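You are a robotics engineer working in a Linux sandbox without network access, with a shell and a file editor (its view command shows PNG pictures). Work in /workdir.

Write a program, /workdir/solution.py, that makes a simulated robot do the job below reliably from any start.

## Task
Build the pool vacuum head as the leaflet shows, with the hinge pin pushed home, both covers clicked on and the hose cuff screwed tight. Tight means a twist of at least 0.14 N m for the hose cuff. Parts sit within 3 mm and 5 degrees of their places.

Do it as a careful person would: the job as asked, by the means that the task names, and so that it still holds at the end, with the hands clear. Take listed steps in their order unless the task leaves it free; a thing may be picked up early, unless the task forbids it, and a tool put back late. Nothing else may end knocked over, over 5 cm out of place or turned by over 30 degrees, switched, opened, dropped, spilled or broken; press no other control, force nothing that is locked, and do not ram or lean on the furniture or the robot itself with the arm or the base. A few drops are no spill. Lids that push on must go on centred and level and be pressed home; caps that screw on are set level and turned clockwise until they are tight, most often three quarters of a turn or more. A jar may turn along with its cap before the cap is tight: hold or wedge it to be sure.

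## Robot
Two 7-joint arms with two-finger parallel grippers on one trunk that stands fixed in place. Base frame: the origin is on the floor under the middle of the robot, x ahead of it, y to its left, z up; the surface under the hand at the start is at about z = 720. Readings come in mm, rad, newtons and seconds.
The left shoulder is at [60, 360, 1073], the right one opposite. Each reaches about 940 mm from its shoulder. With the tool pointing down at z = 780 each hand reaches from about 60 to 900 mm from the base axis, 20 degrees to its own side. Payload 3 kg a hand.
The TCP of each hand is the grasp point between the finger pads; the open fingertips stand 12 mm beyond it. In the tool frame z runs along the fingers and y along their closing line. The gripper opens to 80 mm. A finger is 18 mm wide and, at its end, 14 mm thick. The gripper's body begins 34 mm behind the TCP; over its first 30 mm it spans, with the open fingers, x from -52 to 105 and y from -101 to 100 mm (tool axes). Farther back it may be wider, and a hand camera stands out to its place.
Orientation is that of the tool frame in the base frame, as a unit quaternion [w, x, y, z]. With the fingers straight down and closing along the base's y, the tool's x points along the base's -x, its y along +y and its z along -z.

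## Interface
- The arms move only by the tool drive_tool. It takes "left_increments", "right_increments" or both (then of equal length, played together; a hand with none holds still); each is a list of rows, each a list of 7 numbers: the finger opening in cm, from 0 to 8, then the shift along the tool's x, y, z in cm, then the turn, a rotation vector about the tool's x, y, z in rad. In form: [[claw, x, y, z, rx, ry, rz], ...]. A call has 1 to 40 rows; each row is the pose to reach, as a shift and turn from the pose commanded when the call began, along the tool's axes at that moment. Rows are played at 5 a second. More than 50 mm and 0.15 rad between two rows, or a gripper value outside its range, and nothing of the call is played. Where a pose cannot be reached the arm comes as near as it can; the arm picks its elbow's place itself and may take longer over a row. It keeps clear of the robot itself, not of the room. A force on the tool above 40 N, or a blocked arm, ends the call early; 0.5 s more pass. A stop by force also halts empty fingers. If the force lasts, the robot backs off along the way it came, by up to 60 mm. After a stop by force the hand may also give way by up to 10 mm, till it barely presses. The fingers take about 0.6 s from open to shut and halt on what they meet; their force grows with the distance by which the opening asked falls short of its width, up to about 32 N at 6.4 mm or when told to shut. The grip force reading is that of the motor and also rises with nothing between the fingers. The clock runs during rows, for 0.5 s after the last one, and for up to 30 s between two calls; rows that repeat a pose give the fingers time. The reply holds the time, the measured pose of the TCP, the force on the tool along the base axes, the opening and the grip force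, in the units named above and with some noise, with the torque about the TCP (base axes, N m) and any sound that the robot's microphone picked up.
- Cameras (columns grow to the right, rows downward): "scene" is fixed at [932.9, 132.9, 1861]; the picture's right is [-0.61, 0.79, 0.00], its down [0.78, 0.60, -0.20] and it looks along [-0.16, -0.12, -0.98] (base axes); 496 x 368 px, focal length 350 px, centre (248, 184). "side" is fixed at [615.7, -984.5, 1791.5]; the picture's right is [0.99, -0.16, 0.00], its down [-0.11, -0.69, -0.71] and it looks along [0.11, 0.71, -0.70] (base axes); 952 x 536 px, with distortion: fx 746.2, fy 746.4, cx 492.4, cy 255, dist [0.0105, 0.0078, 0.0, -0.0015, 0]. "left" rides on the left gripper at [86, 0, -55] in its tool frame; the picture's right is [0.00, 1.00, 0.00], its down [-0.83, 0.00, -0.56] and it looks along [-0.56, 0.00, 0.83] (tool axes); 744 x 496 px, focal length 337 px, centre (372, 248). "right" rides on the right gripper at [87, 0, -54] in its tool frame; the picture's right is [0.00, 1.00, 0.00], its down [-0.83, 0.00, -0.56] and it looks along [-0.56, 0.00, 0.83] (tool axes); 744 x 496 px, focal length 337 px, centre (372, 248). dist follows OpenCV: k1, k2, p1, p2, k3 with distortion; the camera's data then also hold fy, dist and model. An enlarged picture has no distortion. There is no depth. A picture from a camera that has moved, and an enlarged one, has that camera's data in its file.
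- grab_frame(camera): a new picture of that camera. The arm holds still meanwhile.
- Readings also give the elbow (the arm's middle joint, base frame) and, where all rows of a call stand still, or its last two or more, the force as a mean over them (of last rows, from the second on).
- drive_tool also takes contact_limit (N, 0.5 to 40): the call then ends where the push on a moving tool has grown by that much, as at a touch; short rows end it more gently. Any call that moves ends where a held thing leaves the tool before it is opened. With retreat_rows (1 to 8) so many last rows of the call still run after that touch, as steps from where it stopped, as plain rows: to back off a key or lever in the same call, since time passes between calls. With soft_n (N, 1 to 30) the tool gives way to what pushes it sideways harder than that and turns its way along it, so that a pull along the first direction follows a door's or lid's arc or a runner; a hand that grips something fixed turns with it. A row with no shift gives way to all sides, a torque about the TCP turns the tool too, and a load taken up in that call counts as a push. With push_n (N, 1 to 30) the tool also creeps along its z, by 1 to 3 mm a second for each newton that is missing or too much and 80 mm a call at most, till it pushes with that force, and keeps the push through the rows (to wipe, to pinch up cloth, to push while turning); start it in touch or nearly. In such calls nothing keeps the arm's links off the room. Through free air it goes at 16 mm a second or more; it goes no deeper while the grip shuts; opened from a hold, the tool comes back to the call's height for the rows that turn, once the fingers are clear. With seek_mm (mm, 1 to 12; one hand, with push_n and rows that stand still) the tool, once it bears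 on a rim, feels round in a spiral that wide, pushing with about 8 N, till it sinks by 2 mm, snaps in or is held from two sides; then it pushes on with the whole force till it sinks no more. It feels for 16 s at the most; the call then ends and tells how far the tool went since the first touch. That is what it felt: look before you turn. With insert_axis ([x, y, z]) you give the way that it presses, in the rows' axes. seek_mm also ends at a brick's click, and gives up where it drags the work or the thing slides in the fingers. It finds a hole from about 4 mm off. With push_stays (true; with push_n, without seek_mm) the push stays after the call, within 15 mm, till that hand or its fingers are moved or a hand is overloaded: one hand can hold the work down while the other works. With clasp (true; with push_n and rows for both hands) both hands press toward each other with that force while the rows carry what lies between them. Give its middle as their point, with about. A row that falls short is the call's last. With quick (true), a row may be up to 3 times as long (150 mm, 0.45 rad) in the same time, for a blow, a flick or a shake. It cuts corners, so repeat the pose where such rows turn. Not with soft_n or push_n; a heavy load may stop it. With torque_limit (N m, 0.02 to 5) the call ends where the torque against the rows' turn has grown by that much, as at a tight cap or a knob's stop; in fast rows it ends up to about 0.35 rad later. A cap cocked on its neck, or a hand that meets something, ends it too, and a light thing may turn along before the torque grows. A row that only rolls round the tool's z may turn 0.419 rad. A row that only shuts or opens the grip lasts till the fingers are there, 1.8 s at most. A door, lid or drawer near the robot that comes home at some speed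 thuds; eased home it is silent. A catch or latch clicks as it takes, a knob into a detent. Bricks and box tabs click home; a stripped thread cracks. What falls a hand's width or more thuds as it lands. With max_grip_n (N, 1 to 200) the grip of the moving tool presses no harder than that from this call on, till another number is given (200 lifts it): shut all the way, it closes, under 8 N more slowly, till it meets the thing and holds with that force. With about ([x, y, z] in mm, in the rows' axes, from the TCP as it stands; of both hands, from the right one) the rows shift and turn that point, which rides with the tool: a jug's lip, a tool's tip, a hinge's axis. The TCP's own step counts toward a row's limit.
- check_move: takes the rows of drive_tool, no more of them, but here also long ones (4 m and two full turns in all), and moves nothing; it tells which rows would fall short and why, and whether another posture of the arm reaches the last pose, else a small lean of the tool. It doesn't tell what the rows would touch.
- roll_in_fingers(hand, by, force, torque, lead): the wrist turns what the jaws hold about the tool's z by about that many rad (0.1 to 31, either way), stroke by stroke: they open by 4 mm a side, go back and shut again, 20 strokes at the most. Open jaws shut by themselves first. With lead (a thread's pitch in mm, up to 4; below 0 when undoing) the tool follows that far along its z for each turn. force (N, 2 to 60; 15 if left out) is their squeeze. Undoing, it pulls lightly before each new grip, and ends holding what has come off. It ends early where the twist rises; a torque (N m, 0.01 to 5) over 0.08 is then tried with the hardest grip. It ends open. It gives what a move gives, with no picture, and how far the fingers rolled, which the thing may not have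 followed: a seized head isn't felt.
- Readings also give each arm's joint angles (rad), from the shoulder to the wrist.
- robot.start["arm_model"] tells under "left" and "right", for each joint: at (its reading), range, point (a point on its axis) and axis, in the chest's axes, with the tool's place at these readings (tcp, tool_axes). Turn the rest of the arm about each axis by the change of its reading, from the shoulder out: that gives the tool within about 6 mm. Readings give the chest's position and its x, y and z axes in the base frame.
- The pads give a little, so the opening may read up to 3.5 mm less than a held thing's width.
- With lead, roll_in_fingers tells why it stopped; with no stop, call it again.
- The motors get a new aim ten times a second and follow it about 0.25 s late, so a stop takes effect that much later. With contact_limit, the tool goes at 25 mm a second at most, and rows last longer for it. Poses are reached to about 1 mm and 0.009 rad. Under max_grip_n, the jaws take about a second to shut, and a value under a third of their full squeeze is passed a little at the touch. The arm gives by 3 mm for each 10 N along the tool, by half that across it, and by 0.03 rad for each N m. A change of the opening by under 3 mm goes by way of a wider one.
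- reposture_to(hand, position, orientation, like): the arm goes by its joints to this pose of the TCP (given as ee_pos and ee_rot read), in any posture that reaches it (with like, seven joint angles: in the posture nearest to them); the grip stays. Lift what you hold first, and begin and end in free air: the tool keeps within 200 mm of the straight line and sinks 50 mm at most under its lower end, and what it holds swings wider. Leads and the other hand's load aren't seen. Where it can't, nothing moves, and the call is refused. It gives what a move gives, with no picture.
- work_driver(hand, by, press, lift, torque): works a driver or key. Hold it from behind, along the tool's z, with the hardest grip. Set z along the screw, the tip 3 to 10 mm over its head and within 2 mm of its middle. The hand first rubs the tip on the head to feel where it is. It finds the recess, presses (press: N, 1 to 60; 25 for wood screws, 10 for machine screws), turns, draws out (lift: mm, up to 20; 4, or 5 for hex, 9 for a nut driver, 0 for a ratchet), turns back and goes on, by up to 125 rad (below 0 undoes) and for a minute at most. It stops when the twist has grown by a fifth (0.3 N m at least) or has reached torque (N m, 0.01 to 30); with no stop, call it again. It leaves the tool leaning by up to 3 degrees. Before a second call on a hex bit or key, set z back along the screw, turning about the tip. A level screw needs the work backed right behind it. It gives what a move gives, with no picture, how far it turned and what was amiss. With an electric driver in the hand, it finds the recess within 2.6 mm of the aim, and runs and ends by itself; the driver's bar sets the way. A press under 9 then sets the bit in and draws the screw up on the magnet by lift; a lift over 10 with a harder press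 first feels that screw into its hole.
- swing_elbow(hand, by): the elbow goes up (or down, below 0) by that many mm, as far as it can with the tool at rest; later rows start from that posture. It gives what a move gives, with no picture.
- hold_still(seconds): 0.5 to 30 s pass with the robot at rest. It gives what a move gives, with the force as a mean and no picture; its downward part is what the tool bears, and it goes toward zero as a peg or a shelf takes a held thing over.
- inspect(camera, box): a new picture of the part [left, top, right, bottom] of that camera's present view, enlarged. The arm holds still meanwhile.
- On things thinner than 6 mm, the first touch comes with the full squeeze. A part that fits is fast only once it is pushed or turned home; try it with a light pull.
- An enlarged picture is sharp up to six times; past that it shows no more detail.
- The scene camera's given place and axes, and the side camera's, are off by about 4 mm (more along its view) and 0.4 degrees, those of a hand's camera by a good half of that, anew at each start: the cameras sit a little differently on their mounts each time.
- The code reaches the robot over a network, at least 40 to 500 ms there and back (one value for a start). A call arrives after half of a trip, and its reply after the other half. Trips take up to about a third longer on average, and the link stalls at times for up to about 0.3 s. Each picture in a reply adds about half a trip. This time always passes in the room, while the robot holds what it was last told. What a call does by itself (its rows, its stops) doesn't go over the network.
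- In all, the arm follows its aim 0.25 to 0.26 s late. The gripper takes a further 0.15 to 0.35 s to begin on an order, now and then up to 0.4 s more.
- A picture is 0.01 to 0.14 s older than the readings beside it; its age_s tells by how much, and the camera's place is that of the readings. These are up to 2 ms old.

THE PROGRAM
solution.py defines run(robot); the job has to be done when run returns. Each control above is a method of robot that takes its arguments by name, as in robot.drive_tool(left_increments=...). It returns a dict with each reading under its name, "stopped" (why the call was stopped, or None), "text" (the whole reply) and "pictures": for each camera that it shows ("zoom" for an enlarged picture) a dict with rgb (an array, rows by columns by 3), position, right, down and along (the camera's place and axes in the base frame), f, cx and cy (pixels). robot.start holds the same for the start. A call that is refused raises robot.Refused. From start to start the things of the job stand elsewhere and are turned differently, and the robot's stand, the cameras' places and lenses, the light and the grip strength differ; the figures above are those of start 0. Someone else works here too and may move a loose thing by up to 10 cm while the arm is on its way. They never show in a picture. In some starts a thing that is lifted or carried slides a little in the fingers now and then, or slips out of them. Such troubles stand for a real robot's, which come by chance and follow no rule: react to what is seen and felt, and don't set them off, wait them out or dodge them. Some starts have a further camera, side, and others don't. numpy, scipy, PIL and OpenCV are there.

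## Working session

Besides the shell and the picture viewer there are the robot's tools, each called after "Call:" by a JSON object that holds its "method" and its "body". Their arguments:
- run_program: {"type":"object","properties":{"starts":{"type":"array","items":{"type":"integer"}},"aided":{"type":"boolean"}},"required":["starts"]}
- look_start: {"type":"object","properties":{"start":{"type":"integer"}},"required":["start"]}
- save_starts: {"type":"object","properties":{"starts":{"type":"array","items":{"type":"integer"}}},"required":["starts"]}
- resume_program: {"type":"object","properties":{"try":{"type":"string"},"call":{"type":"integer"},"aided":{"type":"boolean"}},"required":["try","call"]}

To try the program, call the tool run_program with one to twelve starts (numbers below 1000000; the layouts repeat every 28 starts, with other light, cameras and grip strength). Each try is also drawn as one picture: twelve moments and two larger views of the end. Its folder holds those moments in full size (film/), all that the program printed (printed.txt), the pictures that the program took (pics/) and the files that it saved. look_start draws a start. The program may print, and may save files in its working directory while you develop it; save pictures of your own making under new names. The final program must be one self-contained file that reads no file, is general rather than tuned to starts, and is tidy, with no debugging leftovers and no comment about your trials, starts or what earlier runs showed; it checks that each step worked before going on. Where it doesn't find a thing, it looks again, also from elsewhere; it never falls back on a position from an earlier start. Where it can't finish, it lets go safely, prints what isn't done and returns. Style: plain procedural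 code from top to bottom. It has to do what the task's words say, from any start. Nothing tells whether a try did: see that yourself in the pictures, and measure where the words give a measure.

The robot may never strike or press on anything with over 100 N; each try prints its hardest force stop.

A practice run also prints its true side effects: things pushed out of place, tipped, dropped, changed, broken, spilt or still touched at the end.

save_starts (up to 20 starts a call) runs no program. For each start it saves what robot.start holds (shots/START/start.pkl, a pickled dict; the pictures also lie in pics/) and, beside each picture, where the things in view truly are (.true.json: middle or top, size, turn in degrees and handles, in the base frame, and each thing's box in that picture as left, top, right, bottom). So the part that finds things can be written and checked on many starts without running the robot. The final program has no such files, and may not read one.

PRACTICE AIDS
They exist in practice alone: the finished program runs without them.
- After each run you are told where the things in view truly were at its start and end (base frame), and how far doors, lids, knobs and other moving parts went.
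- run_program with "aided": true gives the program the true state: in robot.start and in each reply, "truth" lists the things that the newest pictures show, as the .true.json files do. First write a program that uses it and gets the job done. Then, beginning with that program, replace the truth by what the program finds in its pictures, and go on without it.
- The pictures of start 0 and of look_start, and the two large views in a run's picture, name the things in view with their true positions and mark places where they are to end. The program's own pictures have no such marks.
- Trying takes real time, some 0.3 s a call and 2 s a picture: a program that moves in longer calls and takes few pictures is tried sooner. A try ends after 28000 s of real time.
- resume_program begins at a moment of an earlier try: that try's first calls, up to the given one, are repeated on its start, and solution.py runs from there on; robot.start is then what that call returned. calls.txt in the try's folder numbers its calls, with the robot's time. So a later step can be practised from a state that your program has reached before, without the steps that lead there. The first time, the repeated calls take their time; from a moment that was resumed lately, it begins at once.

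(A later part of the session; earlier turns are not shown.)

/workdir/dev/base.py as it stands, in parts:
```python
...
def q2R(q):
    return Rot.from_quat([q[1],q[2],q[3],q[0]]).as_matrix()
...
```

View /workdir/m0.png

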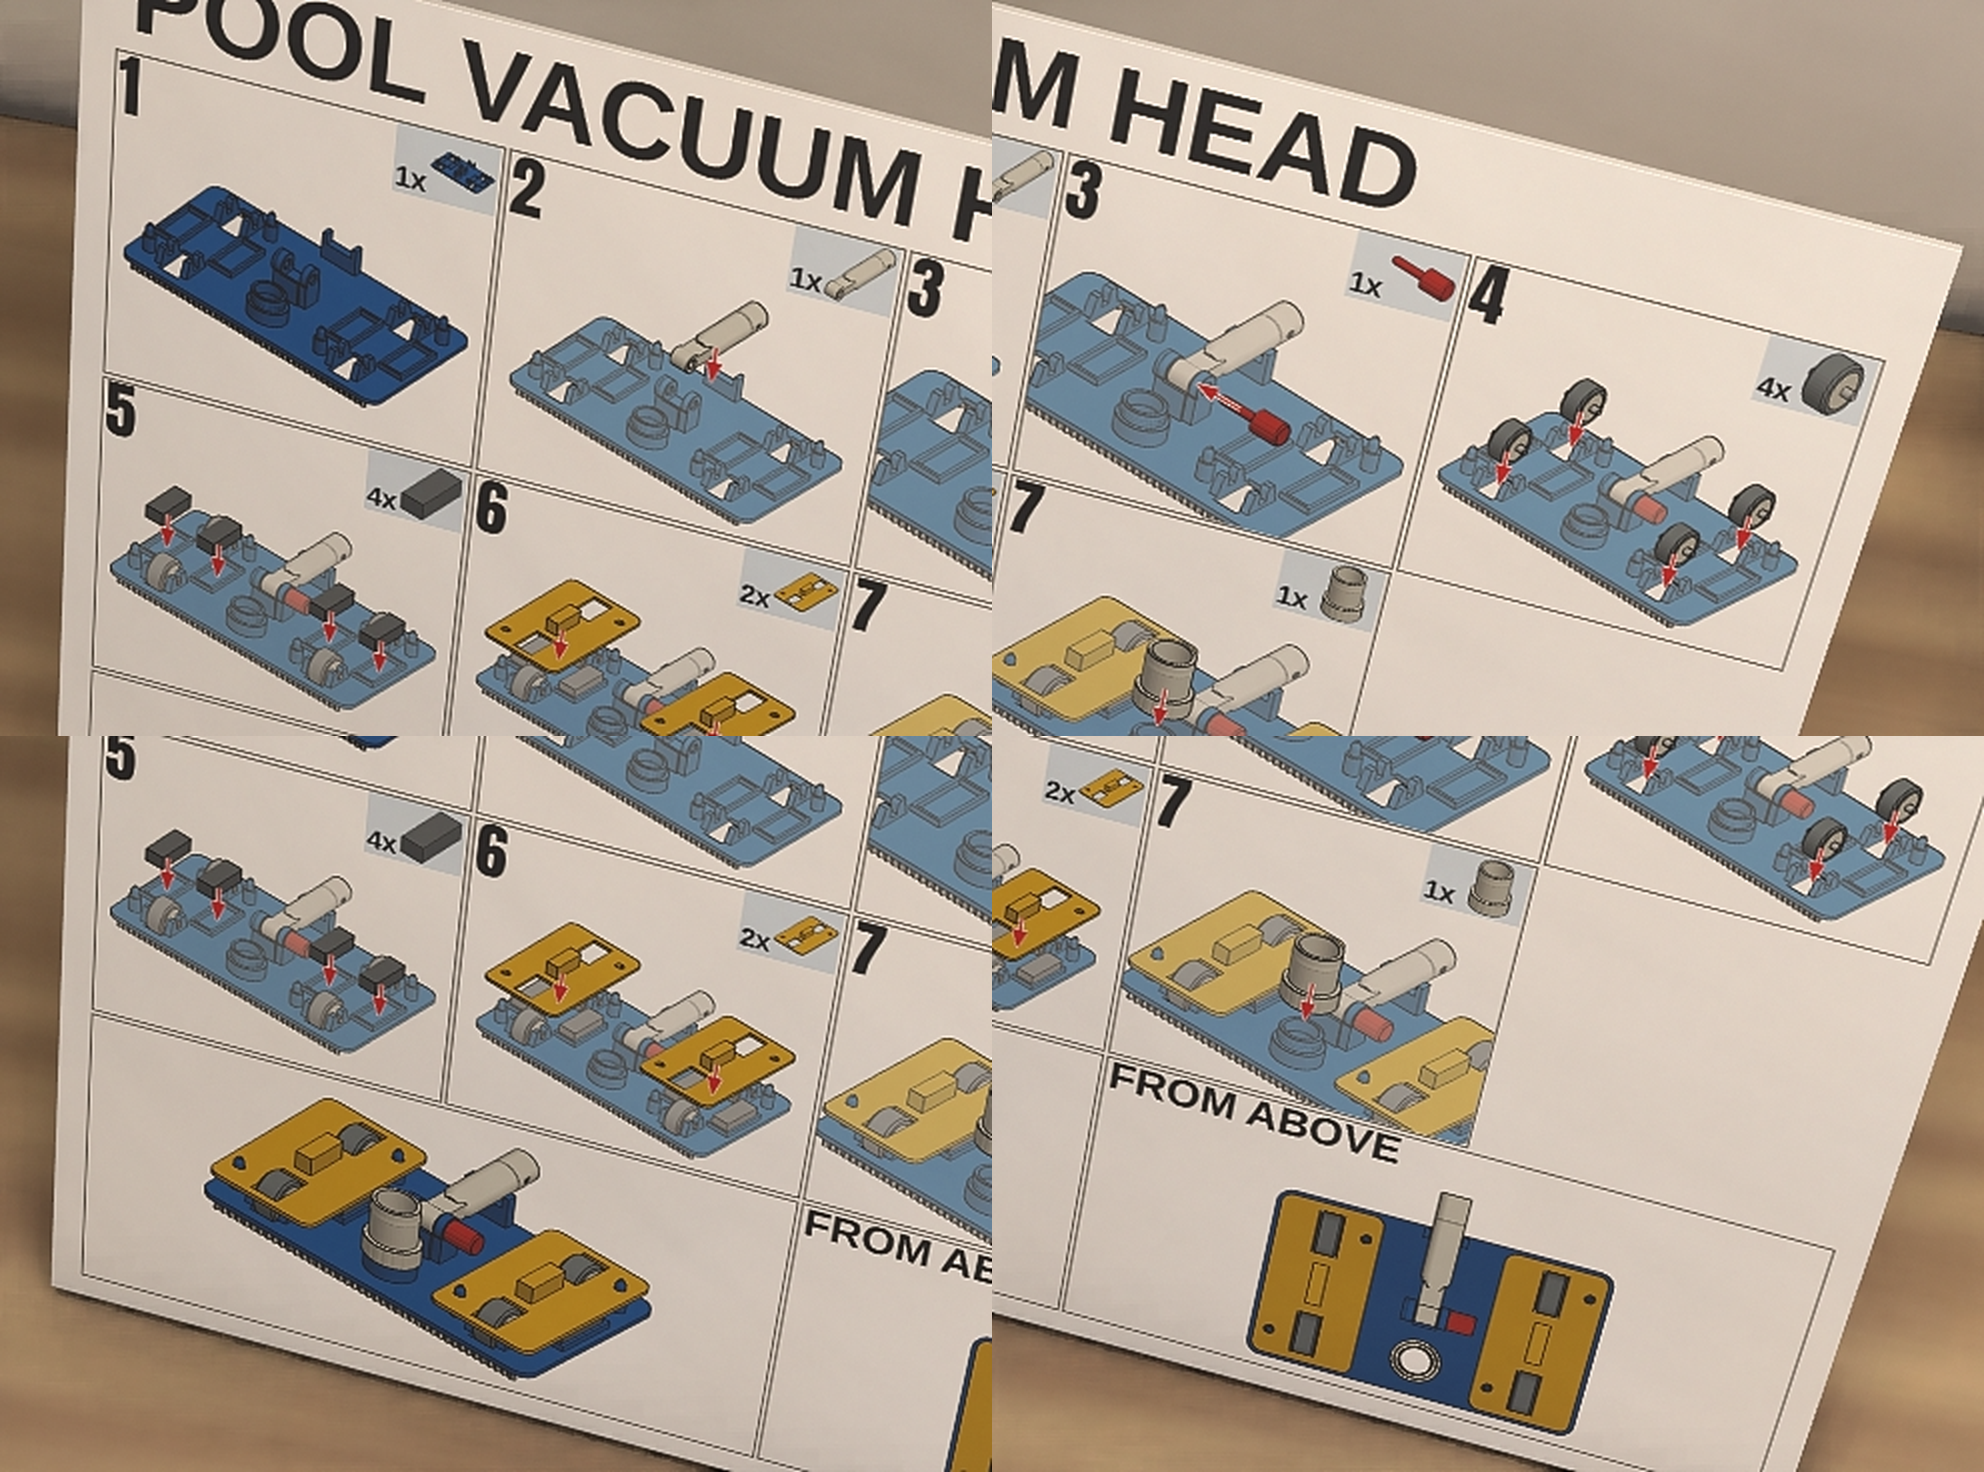

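View /workdir/runs/003_start2/pics/007_right.png

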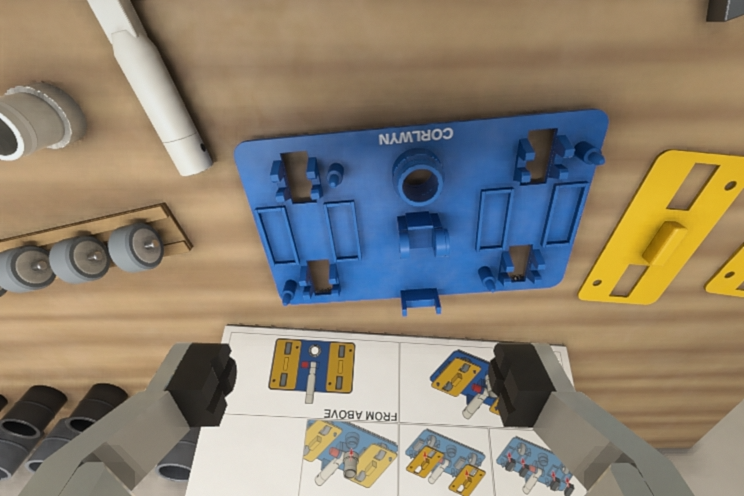

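```bash
cd /workdir; python3 - <<'E'
import pickle,numpy as np
exec(open('dev/base.py').read())
np.set_printoptions(suppress=True,precision=3,linewidth=200)
for s in range(28):
    d=pickle.load(open(f'shots/{s}/start.pkl','rb'))
    for h in ['left','right']:
        c=d['pictures'][h]; R=q2R(d[h+'_ee_rot']); p=np.array(d[h+'_ee_pos'])
        print(s,h,c['rgb'].shape,c['f'],c['cx'],c['cy'],c.get('dist'),R.T@(c['position']-p),R.T@c['along'],R.T@c['right'],d[h+'_ee_rot'],c['rgb'].mean((0,1)).round())
    c=d['pictures']['scene']; print('    scene',c['f'],c.get('dist'),c['rgb'].shape, 'side',d['pictures']['side']['f'],d['pictures']['side']['position'])
E
```

```text
0 left (496, 744, 3) 336.9 372.0 248.0 None [ 85.1  -1.1 -54.8] [-0.562 -0.001  0.827] [0.    1.    0.002] [0.0, 0.0, 1.0, 0.0] [136. 132. 106.]
0 right (496, 744, 3) 336.9 372.0 248.0 None [ 87.3   0.7 -54.2] [-0.562 -0.001  0.827] [0.001 1.    0.002] [0.0, 0.0, 1.0, 0.0] [134. 112.  87.]
    scene 350.3 None (368, 496, 3) side 746.2 [ 615.7 -984.5 1791.5]
1 left (496, 744, 3) 336.9 372.0 248.0 None [ 85.4   0.8 -55.1] [-0.562 -0.     0.827] [0. 1. 0.] [0.0, 0.0, 1.0, 0.0] [127. 117.  99.]
1 right (496, 744, 3) 336.9 372.0 248.0 None [ 85.8  -0.5 -55.1] [-0.562 -0.001  0.827] [0.    1.    0.001] [0.0, 0.0, 1.0, 0.0] [118. 104.  89.]
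    scene 292.5 None (368, 496, 3) side 683.4 [ 303.3 -424.6 1746.2]
2 left (496, 744, 3) 336.9 372.0 248.0 None [ 86.4   0.  -54.9] [-0.563 -0.001  0.827] [-0.     1.     0.001] [0.0, 0.0, 1.0, 0.0] [169. 154. 126.]
2 right (496, 744, 3) 336.9 372.0 248.0 None [ 85.2   0.  -55.2] [-0.563 -0.001  0.827] [0.    1.    0.001] [0.0, 0.0, 1.0, 0.0] [170. 150. 122.]
    scene 441.1 None (368, 496, 3) side 665.2 [ 387.6  770.9 1972.3]
3 left (496, 744, 3) 336.9 372.0 248.0 None [ 84.4  -0.6 -54.9] [-0.563 -0.001  0.827] [-0.     1.     0.001] [0.0, 0.0, 1.0, 0.0] [142. 129. 109.]
3 right (496, 744, 3) 336.9 372.0 248.0 None [ 85.6   0.6 -55.6] [-0.563 -0.001  0.827] [0.    1.    0.001] [0.0, 0.0, 1.0, 0.0] [133. 115.  90.]
    scene 348.4 None (368, 496, 3) side 746.2 [ 283.  -831.1 1617. ]
4 left (496, 744, 3) 336.9 372.0 248.0 None [ 86.   -0.9 -54.8] [-0.562 -0.001  0.827] [-0.001  1.     0.001] [0.0, 0.0, 1.0, 0.0] [152. 143. 123.]
4 right (496, 744, 3) 336.9 372.0 248.0 None [ 85.5  -0.2 -55. ] [-0.563 -0.001  0.827] [-0.001  1.     0.001] [0.0, 0.0, 1.0, 0.0] [163. 140. 108.]
    scene 348.8 None (368, 496, 3) side 719.0 [1030.1 -771.8 1949.2]
5 left (496, 744, 3) 336.9 372.0 248.0 None [ 86.1   0.7 -54.7] [-0.563 -0.001  0.827] [-0.  1.  0.] [0.0, 0.0, 1.0, 0.0] [131. 125. 108.]
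5 right (496, 744, 3) 336.9 372.0 248.0 None [ 85.8  -0.6 -55. ] [-0.563 -0.001  0.827] [-0.  1.  0.] [0.0, 0.0, 1.0, 0.0] [132. 130. 116.]
    scene 427.8 None (368, 496, 3) side 636.7 [ 415.9 -443.3 1693.7]
6 left (496, 744, 3) 336.9 372.0 248.0 None [ 85.3   1.  -55. ] [-0.562 -0.001  0.827] [-0.001  1.     0.001] [0.0, 0.0, 1.0, 0.0] [141. 138. 126.]
6 right (496, 744, 3) 336.9 372.0 248.0 None [ 85.8  -0.2 -55. ] [-0.562 -0.001  0.827] [-0.     1.     0.001] [0.0, 0.0, 1.0, 0.0] [116. 102.  89.]
    scene 322.0 None (368, 496, 3) side 575.8 [ 438.6 -511.1 1664. ]
7 left (496, 744, 3) 336.9 372.0 248.0 None [ 86.299  -0.573 -54.8  ] [-0.562  0.002  0.827] [ 0.002  1.    -0.001] [0.0, 0.001, 1.0, 0.0] [150. 145. 118.]
7 right (496, 744, 3) 336.9 372.0 248.0 None [ 85.2  -0.2 -55.2] [-0.562  0.001  0.827] [ 0.001  1.    -0.   ] [0.0, 0.0, 1.0, 0.0] [161. 143. 116.]
    scene 387.2 None (368, 496, 3) side 548.6 [ 391.5  687.4 1585.1]
8 left (496, 744, 3) 336.9 372.0 248.0 None [ 84.6   0.7 -54.8] [-0.563  0.     0.827] [0. 1. 0.] [0.0, 0.0, 1.0, 0.0] [152. 136. 110.]
8 right (496, 744, 3) 336.9 372.0 248.0 None [ 85.8   0.  -55. ] [-0.563  0.     0.826] [ 0.     1.    -0.001] [0.0, 0.0, 1.0, 0.0] [175. 152. 120.]
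    scene 437.6 None (368, 496, 3) side 522.2 [1069.5 -556.1 1591.6]
9 left (496, 744, 3) 336.9 372.0 248.0 None [ 86.4  -0.9 -55. ] [-0.561  0.001  0.828] [ 0.001  1.    -0.   ] [0.0, 0.0, 1.0, 0.0] [115. 106.  91.]
9 right (496, 744, 3) 336.9 372.0 248.0 None [ 85.1   0.2 -55.1] [-0.561  0.001  0.828] [ 0.001  1.    -0.   ] [0.0, 0.0, 1.0, 0.0] [126. 106.  81.]
    scene 505.5 None (368, 496, 3) side 746.2 [ 504.8 -926.6 1652.7]
10 left (496, 744, 3) 336.9 372.0 248.0 None [ 84.3  -0.2 -54.9] [-0.563  0.001  0.827] [ 0.001  1.    -0.001] [0.0, 0.0, 1.0, 0.0] [131. 119.  97.]
10 right (496, 744, 3) 336.9 372.0 248.0 None [ 86.1   0.3 -55.4] [-0.563  0.001  0.827] [ 0.001  1.    -0.001] [0.0, 0.0, 1.0, 0.0] [121. 104.  83.]
    scene 445.6 None (368, 496, 3) side 696.1 [ 496.5 -800.8 1386.9]
11 left (496, 744, 3) 336.9 372.0 248.0 None [ 85.8   0.7 -55.1] [-0.562 -0.     0.827] [-0.  1.  0.] [0.0, 0.0, 1.0, 0.0] [125. 115.  95.]
11 right (496, 744, 3) 336.9 372.0 248.0 None [ 85.7  -0.3 -55.3] [-0.562 -0.     0.827] [-0.  1.  0.] [0.0, 0.0, 1.0, 0.0] [128. 112.  99.]
    scene 441.0 None (368, 496, 3) side 544.3 [ 570.3  868.6 1404.8]
12 left (496, 744, 3) 336.9 372.0 248.0 None [ 86.1  -0.8 -55.2] [-0.562  0.001  0.827] [ 0.     1.    -0.001] [0.0, 0.0, 1.0, 0.0] [111. 109.  68.]
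12 right (496, 744, 3) 336.9 372.0 248.0 None [ 85.3   0.1 -54.9] [-0.562  0.001  0.827] [-0.     1.    -0.001] [0.0, 0.0, 1.0, 0.0] [108. 103.  91.]
    scene 303.1 None (368, 496, 3) side 662.0 [ 345.2 -430.7 1693.8]
13 left (496, 744, 3) 336.9 372.0 248.0 None [ 85.7  -1.  -55. ] [-0.562  0.002  0.827] [ 0.     1.    -0.002] [0.0, 0.0, 1.0, 0.0] [113. 110.  93.]
13 right (496, 744, 3) 336.9 372.0 248.0 None [ 85.6   0.1 -55.3] [-0.562  0.002  0.827] [ 0.     1.    -0.002] [0.0, 0.0, 1.0, 0.0] [120. 113.  98.]
    scene 309.3 None (368, 496, 3) side 628.6 [ 402.5 -445.7 1682. ]
14 left (496, 744, 3) 336.9 372.0 248.0 None [ 86.8  -0.2 -55. ] [-0.562 -0.001  0.827] [-0.001  1.     0.001] [0.0, 0.0, 1.0, 0.0] [155. 170. 151.]
14 right (496, 744, 3) 336.9 372.0 248.0 None [ 85.3  -0.5 -54.9] [-0.562 -0.001  0.827] [-0.001  1.     0.001] [0.0, 0.0, 1.0, 0.0] [131. 122. 107.]
    scene 481.8 None (368, 496, 3) side 746.2 [  452.7 -1040.3  1568.7]
15 left (496, 744, 3) 336.9 372.0 248.0 None [ 84.7   0.6 -55.1] [-0.562  0.001  0.827] [ 0.001  1.    -0.   ] [0.0, 0.0, 1.0, 0.0] [127. 116.  97.]
15 right (496, 744, 3) 336.9 372.0 248.0 None [ 86.1   0.1 -55.3] [-0.562  0.001  0.827] [ 0.001  1.    -0.001] [0.0, 0.0, 1.0, 0.0] [135. 119. 100.]
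    scene 312.6 None (368, 496, 3) side 746.2 [  145.  -1347.8  1734.3]
16 left (496, 744, 3) 336.9 372.0 248.0 None [ 84.8   0.7 -54.7] [-0.561 -0.001  0.828] [-0.001  1.     0.   ] [0.0, 0.0, 1.0, 0.0] [154. 150. 139.]
16 right (496, 744, 3) 336.9 372.0 248.0 None [ 86.2   0.3 -55. ] [-0.561 -0.001  0.828] [-0.001  1.     0.   ] [0.0, 0.0, 1.0, 0.0] [131. 125. 117.]
    scene 449.8 None (368, 496, 3) side 515.9 [ 560.7  813.8 1501.2]
17 left (496, 744, 3) 336.9 372.0 248.0 None [ 86.408  -0.773 -54.727] [-0.562 -0.002  0.827] [0.    1.    0.002] [-0.001, 0.001, 1.0, 0.0] [121. 115.  96.]
17 right (496, 744, 3) 336.9 372.0 248.0 None [ 85.2   0.1 -55.3] [-0.561 -0.001  0.828] [0.    1.    0.002] [0.0, 0.0, 1.0, 0.0] [116. 106.  88.]
    scene 386.8 None (368, 496, 3) side 542.4 [ 397.4  662.6 1625.4]
18 left (496, 744, 3) 336.9 372.0 248.0 None [ 87.4   0.2 -55. ] [-0.562 -0.     0.827] [-0.002  1.    -0.001] [0.0, 0.0, 1.0, 0.0] [140. 132. 114.]
18 right (496, 744, 3) 336.9 372.0 248.0 None [ 85.5  -0.6 -55.1] [-0.562 -0.     0.827] [-0.001  1.    -0.001] [0.0, 0.0, 1.0, 0.0] [155. 138. 120.]
    scene 505.5 None (368, 496, 3) side 484.6 [ 790.4  647.4 1671.3]
19 left (496, 744, 3) 336.9 372.0 248.0 None [ 86.3   0.5 -55.2] [-0.561  0.001  0.828] [ 0.     1.    -0.001] [0.0, 0.0, 1.0, 0.0] [156. 137. 107.]
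19 right (496, 744, 3) 336.9 372.0 248.0 None [ 85.6  -0.4 -55. ] [-0.561  0.001  0.828] [-0.     1.    -0.001] [0.0, 0.0, 1.0, 0.0] [132. 118.  96.]
    scene 364.1 None (368, 496, 3) side 600.8 [ 426.8  401.3 2124.5]
20 left (496, 744, 3) 336.9 372.0 248.0 None [ 84.5   0.1 -54.8] [-0.561  0.001  0.828] [-0.001  1.    -0.002] [0.0, 0.0, 1.0, 0.0] [111. 109.  99.]
20 right (496, 744, 3) 336.9 372.0 248.0 None [ 85.9   0.3 -55.1] [-0.561  0.001  0.828] [-0.001  1.    -0.002] [0.0, 0.0, 1.0, 0.0] [112. 102.  86.]
    scene 376.2 None (368, 496, 3) side 505.0 [1102.8  521.5 1625.9]
21 left (496, 744, 3) 336.9 372.0 248.0 None [ 86.6  -0.8 -54.8] [-0.562  0.001  0.827] [ 0.  1. -0.] [0.0, 0.0, 1.0, 0.0] [131. 117.  92.]
21 right (496, 744, 3) 336.9 372.0 248.0 None [ 85.29  -0.21 -55.07] [-0.562  0.     0.827] [ 0.001  1.    -0.   ] [0.001, 0.0, 1.0, -0.001] [129. 111.  82.]
    scene 459.9 None (368, 496, 3) side 455.9 [1039.1  810.1 1481.8]
22 left (496, 744, 3) 336.9 372.0 248.0 None [ 86.6  -0.8 -54.8] [-0.563  0.     0.826] [ 0.  1. -0.] [0.0, 0.0, 1.0, 0.0] [155. 150. 133.]
22 right (496, 744, 3) 336.9 372.0 248.0 None [ 85.   -0.2 -55.4] [-0.563 -0.     0.826] [0. 1. 0.] [0.0, 0.0, 1.0, 0.0] [151. 137. 121.]
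    scene 331.4 None (368, 496, 3) side 746.2 [   -4.5 -1764.4  2090.2]
23 left (496, 744, 3) 336.9 372.0 248.0 None [ 86.8  -0.2 -55. ] [-0.562  0.001  0.827] [ 0.002  1.    -0.001] [0.0, 0.0, 1.0, 0.0] [145. 140. 119.]
23 right (496, 744, 3) 336.9 372.0 248.0 None [ 85.9  -0.4 -54.6] [-0.562  0.001  0.827] [ 0.002  1.    -0.001] [0.0, 0.0, 1.0, 0.0] [166. 153. 136.]
    scene 299.6 None (368, 496, 3) side 715.7 [1077.2 -686.9 1966.1]
24 left (496, 744, 3) 336.9 372.0 248.0 None [ 85.    0.8 -55. ] [-0.563 -0.     0.827] [-0.001  1.    -0.   ] [0.0, 0.0, 1.0, 0.0] [156. 146. 118.]
24 right (496, 744, 3) 336.9 372.0 248.0 None [ 86.1  -0.1 -55. ] [-0.563  0.     0.827] [-0.     1.    -0.001] [0.0, 0.0, 1.0, 0.0] [166. 135.  96.]
    scene 505.5 None (368, 496, 3) side 746.2 [-152.   783.2 2284.1]
25 left (496, 744, 3) 336.9 372.0 248.0 None [ 86.4  -0.4 -55.2] [-0.562  0.     0.827] [0. 1. 0.] [0.0, 0.0, 1.0, 0.0] [132. 128. 107.]
25 right (496, 744, 3) 336.9 372.0 248.0 None [ 85.4   0.  -55.2] [-0.563 -0.     0.827] [0. 1. 0.] [0.0, 0.0, 1.0, 0.0] [126. 112.  88.]
    scene 415.5 None (368, 496, 3) side 648.7 [ 524.6 -766.9 1357.5]
26 left (496, 744, 3) 336.9 372.0 248.0 None [ 84.7   0.  -54.7] [-0.562 -0.001  0.827] [-0.     1.     0.001] [0.0, 0.0, 1.0, 0.0] [192. 177. 148.]
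26 right (496, 744, 3) 336.9 372.0 248.0 None [ 85.8   0.2 -55.2] [-0.562 -0.001  0.827] [-0.     1.     0.001] [0.0, 0.0, 1.0, 0.0] [156. 143. 120.]
    scene 342.4 None (368, 496, 3) side 528.3 [ 457.6  729.7 1531.5]
27 left (496, 744, 3) 336.9 372.0 248.0 None [ 84.8  -0.9 -54.6] [-0.562 -0.002  0.827] [-0.003  1.     0.001] [0.0, 0.0, 1.0, 0.0] [131. 123. 106.]
27 right (496, 744, 3) 336.9 372.0 248.0 None [ 85.9   0.4 -55.2] [-0.562 -0.002  0.827] [-0.002  1.     0.001] [0.0, 0.0, 1.0, 0.0] [141. 125. 102.]
    scene 300.6 None (368, 496, 3) side 736.1 [ 406.9  984.7 1821. ]
```

```bash
cd /workdir; python3 - <<'E'
import pickle,numpy as np
for n in 'ab':
    d=pickle.load(open(f'runs/003_start2/{n}.pkl','rb'))
    for k,v in d.items():
        if k=='pictures':
            for c,p in v.items(): print(c,{a:(b if a!='rgb' else b.shape) for a,b in p.items()})
        else: print(k,repr(v)[:1500])
E
cat runs/003_start2/pics/007_right.json
```

```text
stopped None
text 'taken'
taken ''
truth [{'name': 'vacuum head plate', 'centre': [793.0, 43.0, 749.0], 'size': [300.0, 180.0, 58.0], 'yaw': -85.0, 'tilt': 0, 'foot_top_z': [720.0, 778.0]}, {'name': 'pole handle', 'centre': [672.0, -161.0, 733.0], 'size': [27.0, 139.0, 27.0], 'yaw': -78.0, 'tilt': 0, 'foot_top_z': [720.0, 747.0]}, {'name': 'hinge pin', 'centre': [610.0, -302.0, 730.0], 'size': [59.0, 20.0, 21.0], 'yaw': -105.0, 'tilt': 18, 'foot_top_z': [717.0, 743.0]}, {'name': 'vacuum head wheel', 'centre': [810.0, -215.0, 748.0], 'size': [38.0, 44.0, 44.0], 'yaw': -77.0, 'tilt': 3, 'foot_top_z': [725.0, 771.0]}, {'name': 'ballast weight', 'centre': [617.0, 452.0, 728.0], 'size': [20.0, 56.0, 16.0], 'yaw': -100.0, 'tilt': 0, 'foot_top_z': [720.0, 736.0]}, {'name': 'vacuum head wheel', 'centre': [823.0, -274.0, 748.0],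 'size': [38.0, 44.0, 44.0], 'yaw': -77.0, 'tilt': 3, 'foot_top_z': [725.0, 771.0]}, {'name': 'ballast weight', 'centre': [634.0, 361.0, 728.0], 'size': [20.0, 56.0, 16.0], 'yaw': -102.0, 'tilt': 0, 'foot_top_z': [720.0, 736.0]}, {'name': 'vacuum head wheel', 'centre': [835.0, -333.0, 748.0], 'size': [38.0, 44.0, 44.0], 'yaw': -77.0, 'tilt': 3, 'foot_top_z': [725.0, 771.0]}, {'name': 'ballast weight', 'centre': [630.0, 308.0, 728.0], 'size': [20.0, 56.0, 16.0], 'yaw': -75.0, 'tilt': 0, 'foot_top_z': [720.0, 736.0]}, {'name': 'vacuum head wheel', 'centre': [850.0, -391.0, 748.0], 'size': [38.0, 44.0, 44.0], 'yaw': -77.0, 'tilt': 3, 'foot_top_z': [725.0, 771.0]}, {'name': 'ballast weight', 'centre': [60
right {'position': array([ 635.6,   -1.7, 1005.1]), 'right': array([ 1.0e-04,  1.0e+00, -1.5e-03]), 'down': array([8.271e-01, 7.000e-04, 5.622e-01]), 'along': array([ 0.5622, -0.0013, -0.8271]), 'f': 336.9, 'cx': 372.0, 'cy': 248.0, 'age_s': 0.03, 'rgb': (496, 744, 3)}
stopped None
text 'taken'
taken ''
truth [{'name': 'vacuum head plate', 'centre': [793.0, 43.0, 749.0], 'size': [300.0, 180.0, 58.0], 'yaw': -85.0, 'tilt': 0, 'foot_top_z': [720.0, 778.0]}, {'name': 'pole handle', 'centre': [672.0, -161.0, 733.0], 'size': [27.0, 139.0, 27.0], 'yaw': -78.0, 'tilt': 0, 'foot_top_z': [720.0, 747.0]}, {'name': 'hinge pin', 'centre': [610.0, -302.0, 730.0], 'size': [59.0, 20.0, 21.0], 'yaw': -105.0, 'tilt': 18, 'foot_top_z': [717.0, 743.0]}, {'name': 'vacuum head wheel', 'centre': [810.0, -215.0, 748.0], 'size': [38.0, 44.0, 44.0], 'yaw': -77.0, 'tilt': 3, 'foot_top_z': [725.0, 771.0]}, {'name': 'ballast weight', 'centre': [617.0, 452.0, 728.0], 'size': [20.0, 56.0, 16.0], 'yaw': -100.0, 'tilt': 0, 'foot_top_z': [720.0, 736.0]}, {'name': 'vacuum head wheel', 'centre': [823.0, -274.0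, 748.0], 'size': [38.0, 44.0, 44.0], 'yaw': -77.0, 'tilt': 3, 'foot_top_z': [725.0, 771.0]}, {'name': 'ballast weight', 'centre': [634.0, 361.0, 728.0], 'size': [20.0, 56.0, 16.0], 'yaw': -102.0, 'tilt': 0, 'foot_top_z': [720.0, 736.0]}, {'name': 'vacuum head wheel', 'centre': [835.0, -333.0, 748.0], 'size': [38.0, 44.0, 44.0], 'yaw': -77.0, 'tilt': 3, 'foot_top_z': [725.0, 771.0]}, {'name': 'ballast weight', 'centre': [630.0, 308.0, 728.0], 'size': [20.0, 56.0, 16.0], 'yaw': -75.0, 'tilt': 0, 'foot_top_z': [720.0, 736.0]}, {'name': 'vacuum head wheel', 'centre': [850.0, -391.0, 748.0], 'size': [38.0, 44.0, 44.0], 'yaw': -77.0, 'tilt': 3, 'foot_top_z': [725.0, 771.0]}, {'name': 'ballast weight', 'centre': [60
right {'position': array([719.8,   1.7, 978.4]), 'right': array([0.    , 1.    , 0.0013]), 'down': array([ 0.6228, -0.001 ,  0.7824]), 'along': array([ 0.7824,  0.0008, -0.6228]), 'f': 336.9, 'cx': 372.0, 'cy': 248.0, 'age_s': 0.048, 'rgb': (496, 744, 3)}
{"position": [635.6, -1.7, 1005.1], "right": [0.0001, 1.0, -0.0015], "down": [0.8271, 0.0007, 0.5622], "along": [0.5622, -0.0013, -0.8271], "f": 336.9, "cx": 372.0, "cy": 248.0, "age_s": 0.03}
```

```bash
cd /workdir; cat > dev/base.py <<'E'
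import numpy as np, cv2, pickle, time
from scipy.spatial.transform import Rotation as Rot
from PIL import Image
np.set_printoptions(suppress=True,precision=2,linewidth=200)
def q2R(q):
    return Rot.from_quat([q[1],q[2],q[3],q[0]]).as_matrix()
def R2q(R):
    x,y,z,w=Rot.from_matrix(R).as_quat(); return [float(w),float(x),float(y),float(z)]
def Rz(a): return Rot.from_rotvec([0,0,a]).as_matrix()
def Ry(a): return Rot.from_rotvec([0,a,0]).as_matrix()
def Rx(a): return Rot.from_rotvec([a,0,0]).as_matrix()
DOWN=np.diag([-1.,1,-1])
CAMP=np.array([85.7,0,-55.]); CAMA=np.array([-0.5623,0,0.8269])
class S: pass
st=S()
def init(robot):
    st.robot=robot; st.last=robot.start; st.n=0
    st.pose={h:(np.array(robot.start[h+'_ee_pos']),q2R(robot.start[h+'_ee_rot'])) for h in('left','right')}
    st.grip={h:min(8.0,robot.start[h+'_finger_gap']/10) for h in('left','right')}
def meas(h): return np.array(st.last[h+'_ee_pos']),q2R(st.last[h+'_ee_rot'])
def move(h,p,R=None,g=None,step=40,astep=0.12,hold=0,quiet=False,**kw):
    p0,R0=st.pose[h]
    if R is None: R=R0
    if p is None: p=p0
    p=np.array(p,float)
    if g is not None: st.grip[h]=g
    d=R0.T@(p-p0); rv=Rot.from_matrix(R0.T@R).as_rotvec()
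    n=int(max(1,np.ceil(np.linalg.norm(d)/step),np.ceil(np.linalg.norm(rv)/astep)))
    rows=[[st.grip[h]]+list(d/10*k/n)+list(rv*k/n) for k in range(1,n+1)]
    rows+= [rows[-1]]*hold
    r=st.robot.drive_tool(**{h+'_increments':[[float(x) for x in r] for r in rows]},**kw)
    st.last=r
    p1,R1=meas(h)
    ae=np.linalg.norm(Rot.from_matrix(R1.T@R).as_rotvec())
    st.pose[h]=(p,R)
    if r['stopped'] or np.linalg.norm(p1-p)>6: st.pose[h]=(p1,R1)
    if not quiet: print(h,'->',np.round(p,1),'err',p1-p,'ang',round(ae,4),r['stopped'],'F',r[h+'_force'],'T',r[h+'_wrist_torque'],'gap',r[h+'_finger_gap'],r[h+'_gripper_force'],[l for l in r['text'].split('\n') if not l.startswith(('left_','right_','chest','time_s','right joints','left joints'))])
    return r
def save(name,r):
    pickle.dump(r,open(name+'.pkl','wb'))
def shot(h,name):
    r=st.robot.grab_frame(camera=h); r['read']={k:v for k,v in st.last.items() if k!='pictures'}; save(name,r); return r
def zoom(h,box,name):
    r=st.robot.inspect(camera=h,box=box); r['read']={k:v for k,v in st.last.items() if k!='pictures'}; save(name,r); return r
def tool(yaw,tilt,side=0): return Rz(np.radians(yaw))@Rx(np.radians(side))@Ry(-np.radians(tilt))@DOWN
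def look(h,target,dist,R,hold=4):
    c=np.array(target,float)-dist*(R@CAMA)
    return move(h,c-R@CAMP,R,hold=hold)
def tiles(h,name,nx=3,ny=2,k=3):
    shot(h,name)
    w,hh=744//k,496//k
    x0=372-nx*w//2; y0=max(0,230-ny*hh//2)
    for i in range(nx):
        for j in range(ny):
            zoom(h,[x0+i*w,y0+j*hh,x0+(i+1)*w,y0+(j+1)*hh],f'{name}_{i}{j}')
def truth(name):
    return [t for t in st.robot.start['truth'] if name in t['name']]
E
cat > dev/e2.py <<'E'
def run(robot):
    init(robot)
    P=np.array(truth('plate')[0]['centre']); P[2]=735
    move('left',[450,420,1000],DOWN)
    look('right',P,260,tool(0,0)); tiles('right','v0')
    look('right',P+[0,-80,0],170,tool(0,-15)); tiles('right','v1')
    look('right',P+[0,-80,0],190,tool(0,20)); tiles('right','v2')
    look('right',P+[0,-30,0],220,tool(45,0)); tiles('right','v3')
    look('right',P+[0,-60,0],200,tool(88,-15)); tiles('right','v4')
    look('right',P+[0,-20,10],220,tool(88,25)); tiles('right','v5')
    move('right',[600,-250,950],tool(0,0))
    move('right',[600,-350,950],tool(0,0))
    look('left',P,260,tool(0,-10)); tiles('left','v6')
    look('left',P+[0,60,0],200,tool(-88,-15)); tiles('left','v7')
    look('left',P+[0,20,10],220,tool(-88,25)); tiles('left','v8')
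    look('left',P+[0,30,0],250,tool(-45,0)); tiles('left','v9')
E
cat dev/base.py dev/e2.py > solution.py
```

```text
(no output)
```

Call:
{"method": "run_program", "body": {"starts": [3], "aided": true}}

```text
start 3: the program ran to its end; ended at 69 s after 83 calls; force stops 0; side effects: none; picture: runs/004_start3/film.png
truly, at the start (base frame, mm): vacuum head plate middle [741.0, 26.0, 749.0], turned -89.0 degrees; pole handle middle [648.0, -188.0, 733.0], turned -66.0 degrees; hinge pin middle [604.0, -304.0, 730.0], turned -64.0 degrees; vacuum head wheel middle [847.0, -189.0, 748.0], turned -96.0 degrees; ballast weight middle [619.0, 473.0, 728.0], turned -109.0 degrees; vacuum head wheel middle [841.0, -248.0, 748.0], turned -96.0 degrees; ballast weight middle [646.0, 359.0, 728.0], turned -96.0 degrees; vacuum head wheel middle [833.0, -308.0, 748.0], turned -96.0 degrees; ballast weight middle [670.0, 306.0, 728.0], turned -82.0 degrees; vacuum head wheel middle [830.0, -368.0, 748.0], turned -96.0 degrees; ballast weight middle [682.0, 238.0, 728.0], turned -66.0 degrees; wheel cover middle [892.0, 448.0, 730.0], turned -72.0 degrees; wheel cover middle [823.0, 292.0, 730.0], turned -85.0 degrees; hose cuff middle [719.0, -334.0, 748.0], turned -66.0 degrees
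truly, at the end (base frame, mm): vacuum head plate middle [741.0, 26.0, 749.0], turned -89.0 degrees; pole handle middle [648.0, -188.0, 733.0], turned -66.0 degrees; hinge pin middle [604.0, -304.0, 730.0], turned -64.0 degrees; vacuum head wheel middle [847.0, -189.0, 748.0], turned -96.0 degrees; ballast weight middle [619.0, 473.0, 728.0], turned -109.0 degrees; vacuum head wheel middle [841.0, -248.0, 748.0], turned -96.0 degrees; ballast weight middle [646.0, 359.0, 728.0], turned -96.0 degrees; vacuum head wheel middle [833.0, -308.0, 748.0], turned -96.0 degrees; ballast weight middle [670.0, 306.0, 728.0], turned -82.0 degrees; vacuum head wheel middle [830.0, -368.0, 748.0], turned -96.0 degrees; ballast weight middle [682.0, 238.0, 728.0], turned -66.0 degrees; wheel cover middle [892.0, 448.0, 730.0], turned -72.0 degrees; wheel cover middle [823.0, 292.0, 730.0], turned -85.0 degrees; hose cuff middle [719.0, -334.0, 748.0], turned -66.0 degrees; wheel rest middle [837.0, -278.0, 725.0], turned -96.0 degrees; slotted lateral middle [761.0, -552.0, 734.0], turned -87.0 degrees
left -> [ 450.  420. 1000.] err [-0.5 -0.3 -0.2] ang 0.0028 None F [0.5, 0.2, 0.6] T [0.01, 0.01, 0.02] gap 80.3 0.0 []
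right -> [680.5  26.  895. ] err [ 1.2   0.8  -0.29] ang 0.0 None F [0.3, -0.9, 0.1] T [0.01, 0.0, 0.01] gap 79.8 0.0 []
right -> [753.6 -54.  820.2] err [-1.79 -1.1   0.58] ang 0.0074 None F [0.2, 0.4, -0.5] T [-0.03, -0.02, -0.01] gap 79.8 0.1 []
right -> [686.2 -54.  823.7] err [-0.61  0.7  -0.22] ang 0.0048 None F [0.7, -0.3, -0.2] T [-0.02, -0.01, 0.01] gap 79.8 0.0 []
right -> [714.1 -30.9 861.9] err [0.17 0.27 0.08] ang 0.0049 None F [0.3, 0.4, -0.5] T [0.02, 0.0, 0.01] gap 79.8 0.0 []
right -> [741.1 -31.3 848.5] err [ 0.31 -0.42  0.36] ang 0.0056 None F [0.4, -0.1, 0.9] T [0.02, 0.05, 0.02] gap 79.8 0.0 []
right -> [737.9 -82.  844. ] err [0.27 0.13 0.04] ang 0.0055 None F [-0.1, 0.0, 0.2] T [-0.01, -0.01, 0.0] gap 79.8 0.0 []
right -> [ 600. -250.  950.] err [-0.2 -0.1  0.2] ang 0.0045 None F [0.7, -0.1, -0.2] T [-0.03, 0.03, 0.01] gap 79.8 0.1 []
right -> [ 600. -350.  950.] err [ 0.5 -0.1  0.2] ang 0.0035 None F [0.5, -0.4, 0.1] T [-0.04, 0.01, -0.03] gap 79.8 0.0 []
left -> [709.2  26.  903.1] err [-0.5   0.4   1.13] ang 0.0043 None F [1.3, 0.0, 0.0] T [0.0, 0.0, 0.01] gap 80.3 0.0 []
left -> [741.1  83.3 848.5] err [-0.69  0.12  0.06] ang 0.0028 None F [-0.2, -1.0, 0.1] T [0.01, -0.01, -0.03] gap 80.3 0.0 []
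left -> [737.9 134.  844. ] err [ 0.47 -0.33  0.04] ang 0.0032 None F [0.5, -0.2, 0.2] T [-0.01, 0.03, 0.01] gap 80.3 0.1 []
left -> [702.2  94.8 886.7] err [-0.1   0.1  -0.12] ang 0.0021 None F [0.6, -0.6, -0.2] T [-0.02, 0.03, -0.01] gap 80.3 0.0 []
```

```bash
cd /workdir; cat > dev/lib.py <<'E'
import pickle,numpy as np,glob,cv2
from PIL import Image
exec(open('/workdir/dev/base.py').read())
def load(p):
    d=pickle.load(open(p,'rb')); c=list(d['pictures'].values())[0]; c['read']=d.get('read'); c['truth']=d.get('truth'); return c
def mosaic(run,name,nx=3,ny=2):
    rows=[np.hstack([load(f'{run}/{name}_{i}{j}.pkl')['rgb'] for i in range(nx)]) for j in range(ny)]
    c=dict(load(f'{run}/{name}_00.pkl')); c['rgb']=np.vstack(rows); return c
E
python3 - <<'E'
exec(open('dev/lib.py').read())
run='runs/004_start3'
for k in range(10):
    c=load(f'{run}/v{k}.pkl'); h='right' if k<6 else 'left'
    r=c['read']; R=q2R(r[h+'_ee_rot']); p=np.array(r[h+'_ee_pos'])
    Rc=np.c_[c['right'],c['down'],c['along']]
    print(k,R.T@(c['position']-p),(R.T@c['along']).round(4),(R.T@c['right']).round(4), r[h+'_joint angles'])
    if k==1:
      for i in range(3):
        for j in range(2):
            z=load(f'{run}/v{k}_{i}{j}.pkl'); print('   ',z['rgb'].shape,z['f'],z['cx'],z['cy'],z['position'],z['along'])
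    Image.fromarray(mosaic(run,f'v{k}')['rgb']).save(f'dev/v{k}.png')
E
```

```text
0 [ 86.    0.5 -55.1] [-0.56 -0.    0.83] [-0.  1.  0.] [0.211, 0.827, 0.473, 1.377, -0.401, 1.033, 0.759]
1 [ 85.67   0.33 -55.2 ] [-0.56 -0.    0.83] [-0.  1.  0.] [0.281, 1.382, 0.403, 0.463, -0.293, 1.562, 0.449]
    (496, 744, 3) 1010.6 1116.0 549.5 [682.8 -54.8 895.8] [ 0.34  0.   -0.94]
    (496, 744, 3) 1010.6 1116.0 54.5 [682.8 -54.9 895.8] [ 0.34  0.   -0.94]
    (496, 744, 3) 1010.6 372.0 549.5 [682.8 -54.9 895.8] [ 0.34  0.   -0.94]
    (496, 744, 3) 1010.6 372.0 54.5 [682.8 -54.8 895.8] [ 0.34  0.   -0.94]
    (496, 744, 3) 1010.6 -372.0 549.5 [682.8 -54.9 895.8] [ 0.34  0.   -0.94]
    (496, 744, 3) 1010.6 -372.0 54.5 [682.8 -54.9 895.8] [ 0.34  0.   -0.94]
2 [ 85.54   0.54 -55.14] [-0.56 -0.    0.83] [-0.  1.  0.] [0.323, 0.702, 0.129, 1.812, -0.646, 0.375, 0.983]
3 [ 85.63   0.21 -55.32] [-0.56 -0.    0.83] [0. 1. 0.] [0.098, 0.887, 0.503, 1.379, -0.459, 0.99, -0.086]
4 [ 85.38   0.1  -55.14] [-0.56 -0.    0.83] [0. 1. 0.] [0.262, 1.11, 0.461, 0.949, -0.651, 1.344, -0.803]
5 [ 84.98   0.33 -55.11] [-0.56 -0.    0.83] [0. 1. 0.] [-0.33, 1.03, 0.826, 1.541, -0.4, 0.703, -1.082]
6 [ 84.6   -0.4  -55.36] [-0.56 -0.    0.83] [-0.  1.  0.] [0.365, 0.864, 0.143, 1.169, -0.033, 1.267, 0.478]
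7 [ 85.19   1.03 -54.97] [-0.56  0.    0.83] [ 0.  1. -0.] [0.29, 0.944, 0.229, 1.196, -0.454, 1.178, -0.89]
8 [ 84.68   1.02 -54.65] [-0.56 -0.    0.83] [0. 1. 0.] [-0.257, 0.869, 0.613, 1.621, -0.045, 0.665, -1.354]
9 [ 84.54   0.27 -54.53] [-0.56 -0.    0.83] [0. 1. 0.] [0.208, 0.667, 0.22, 1.604, -0.175, 0.89, -0.293]
```

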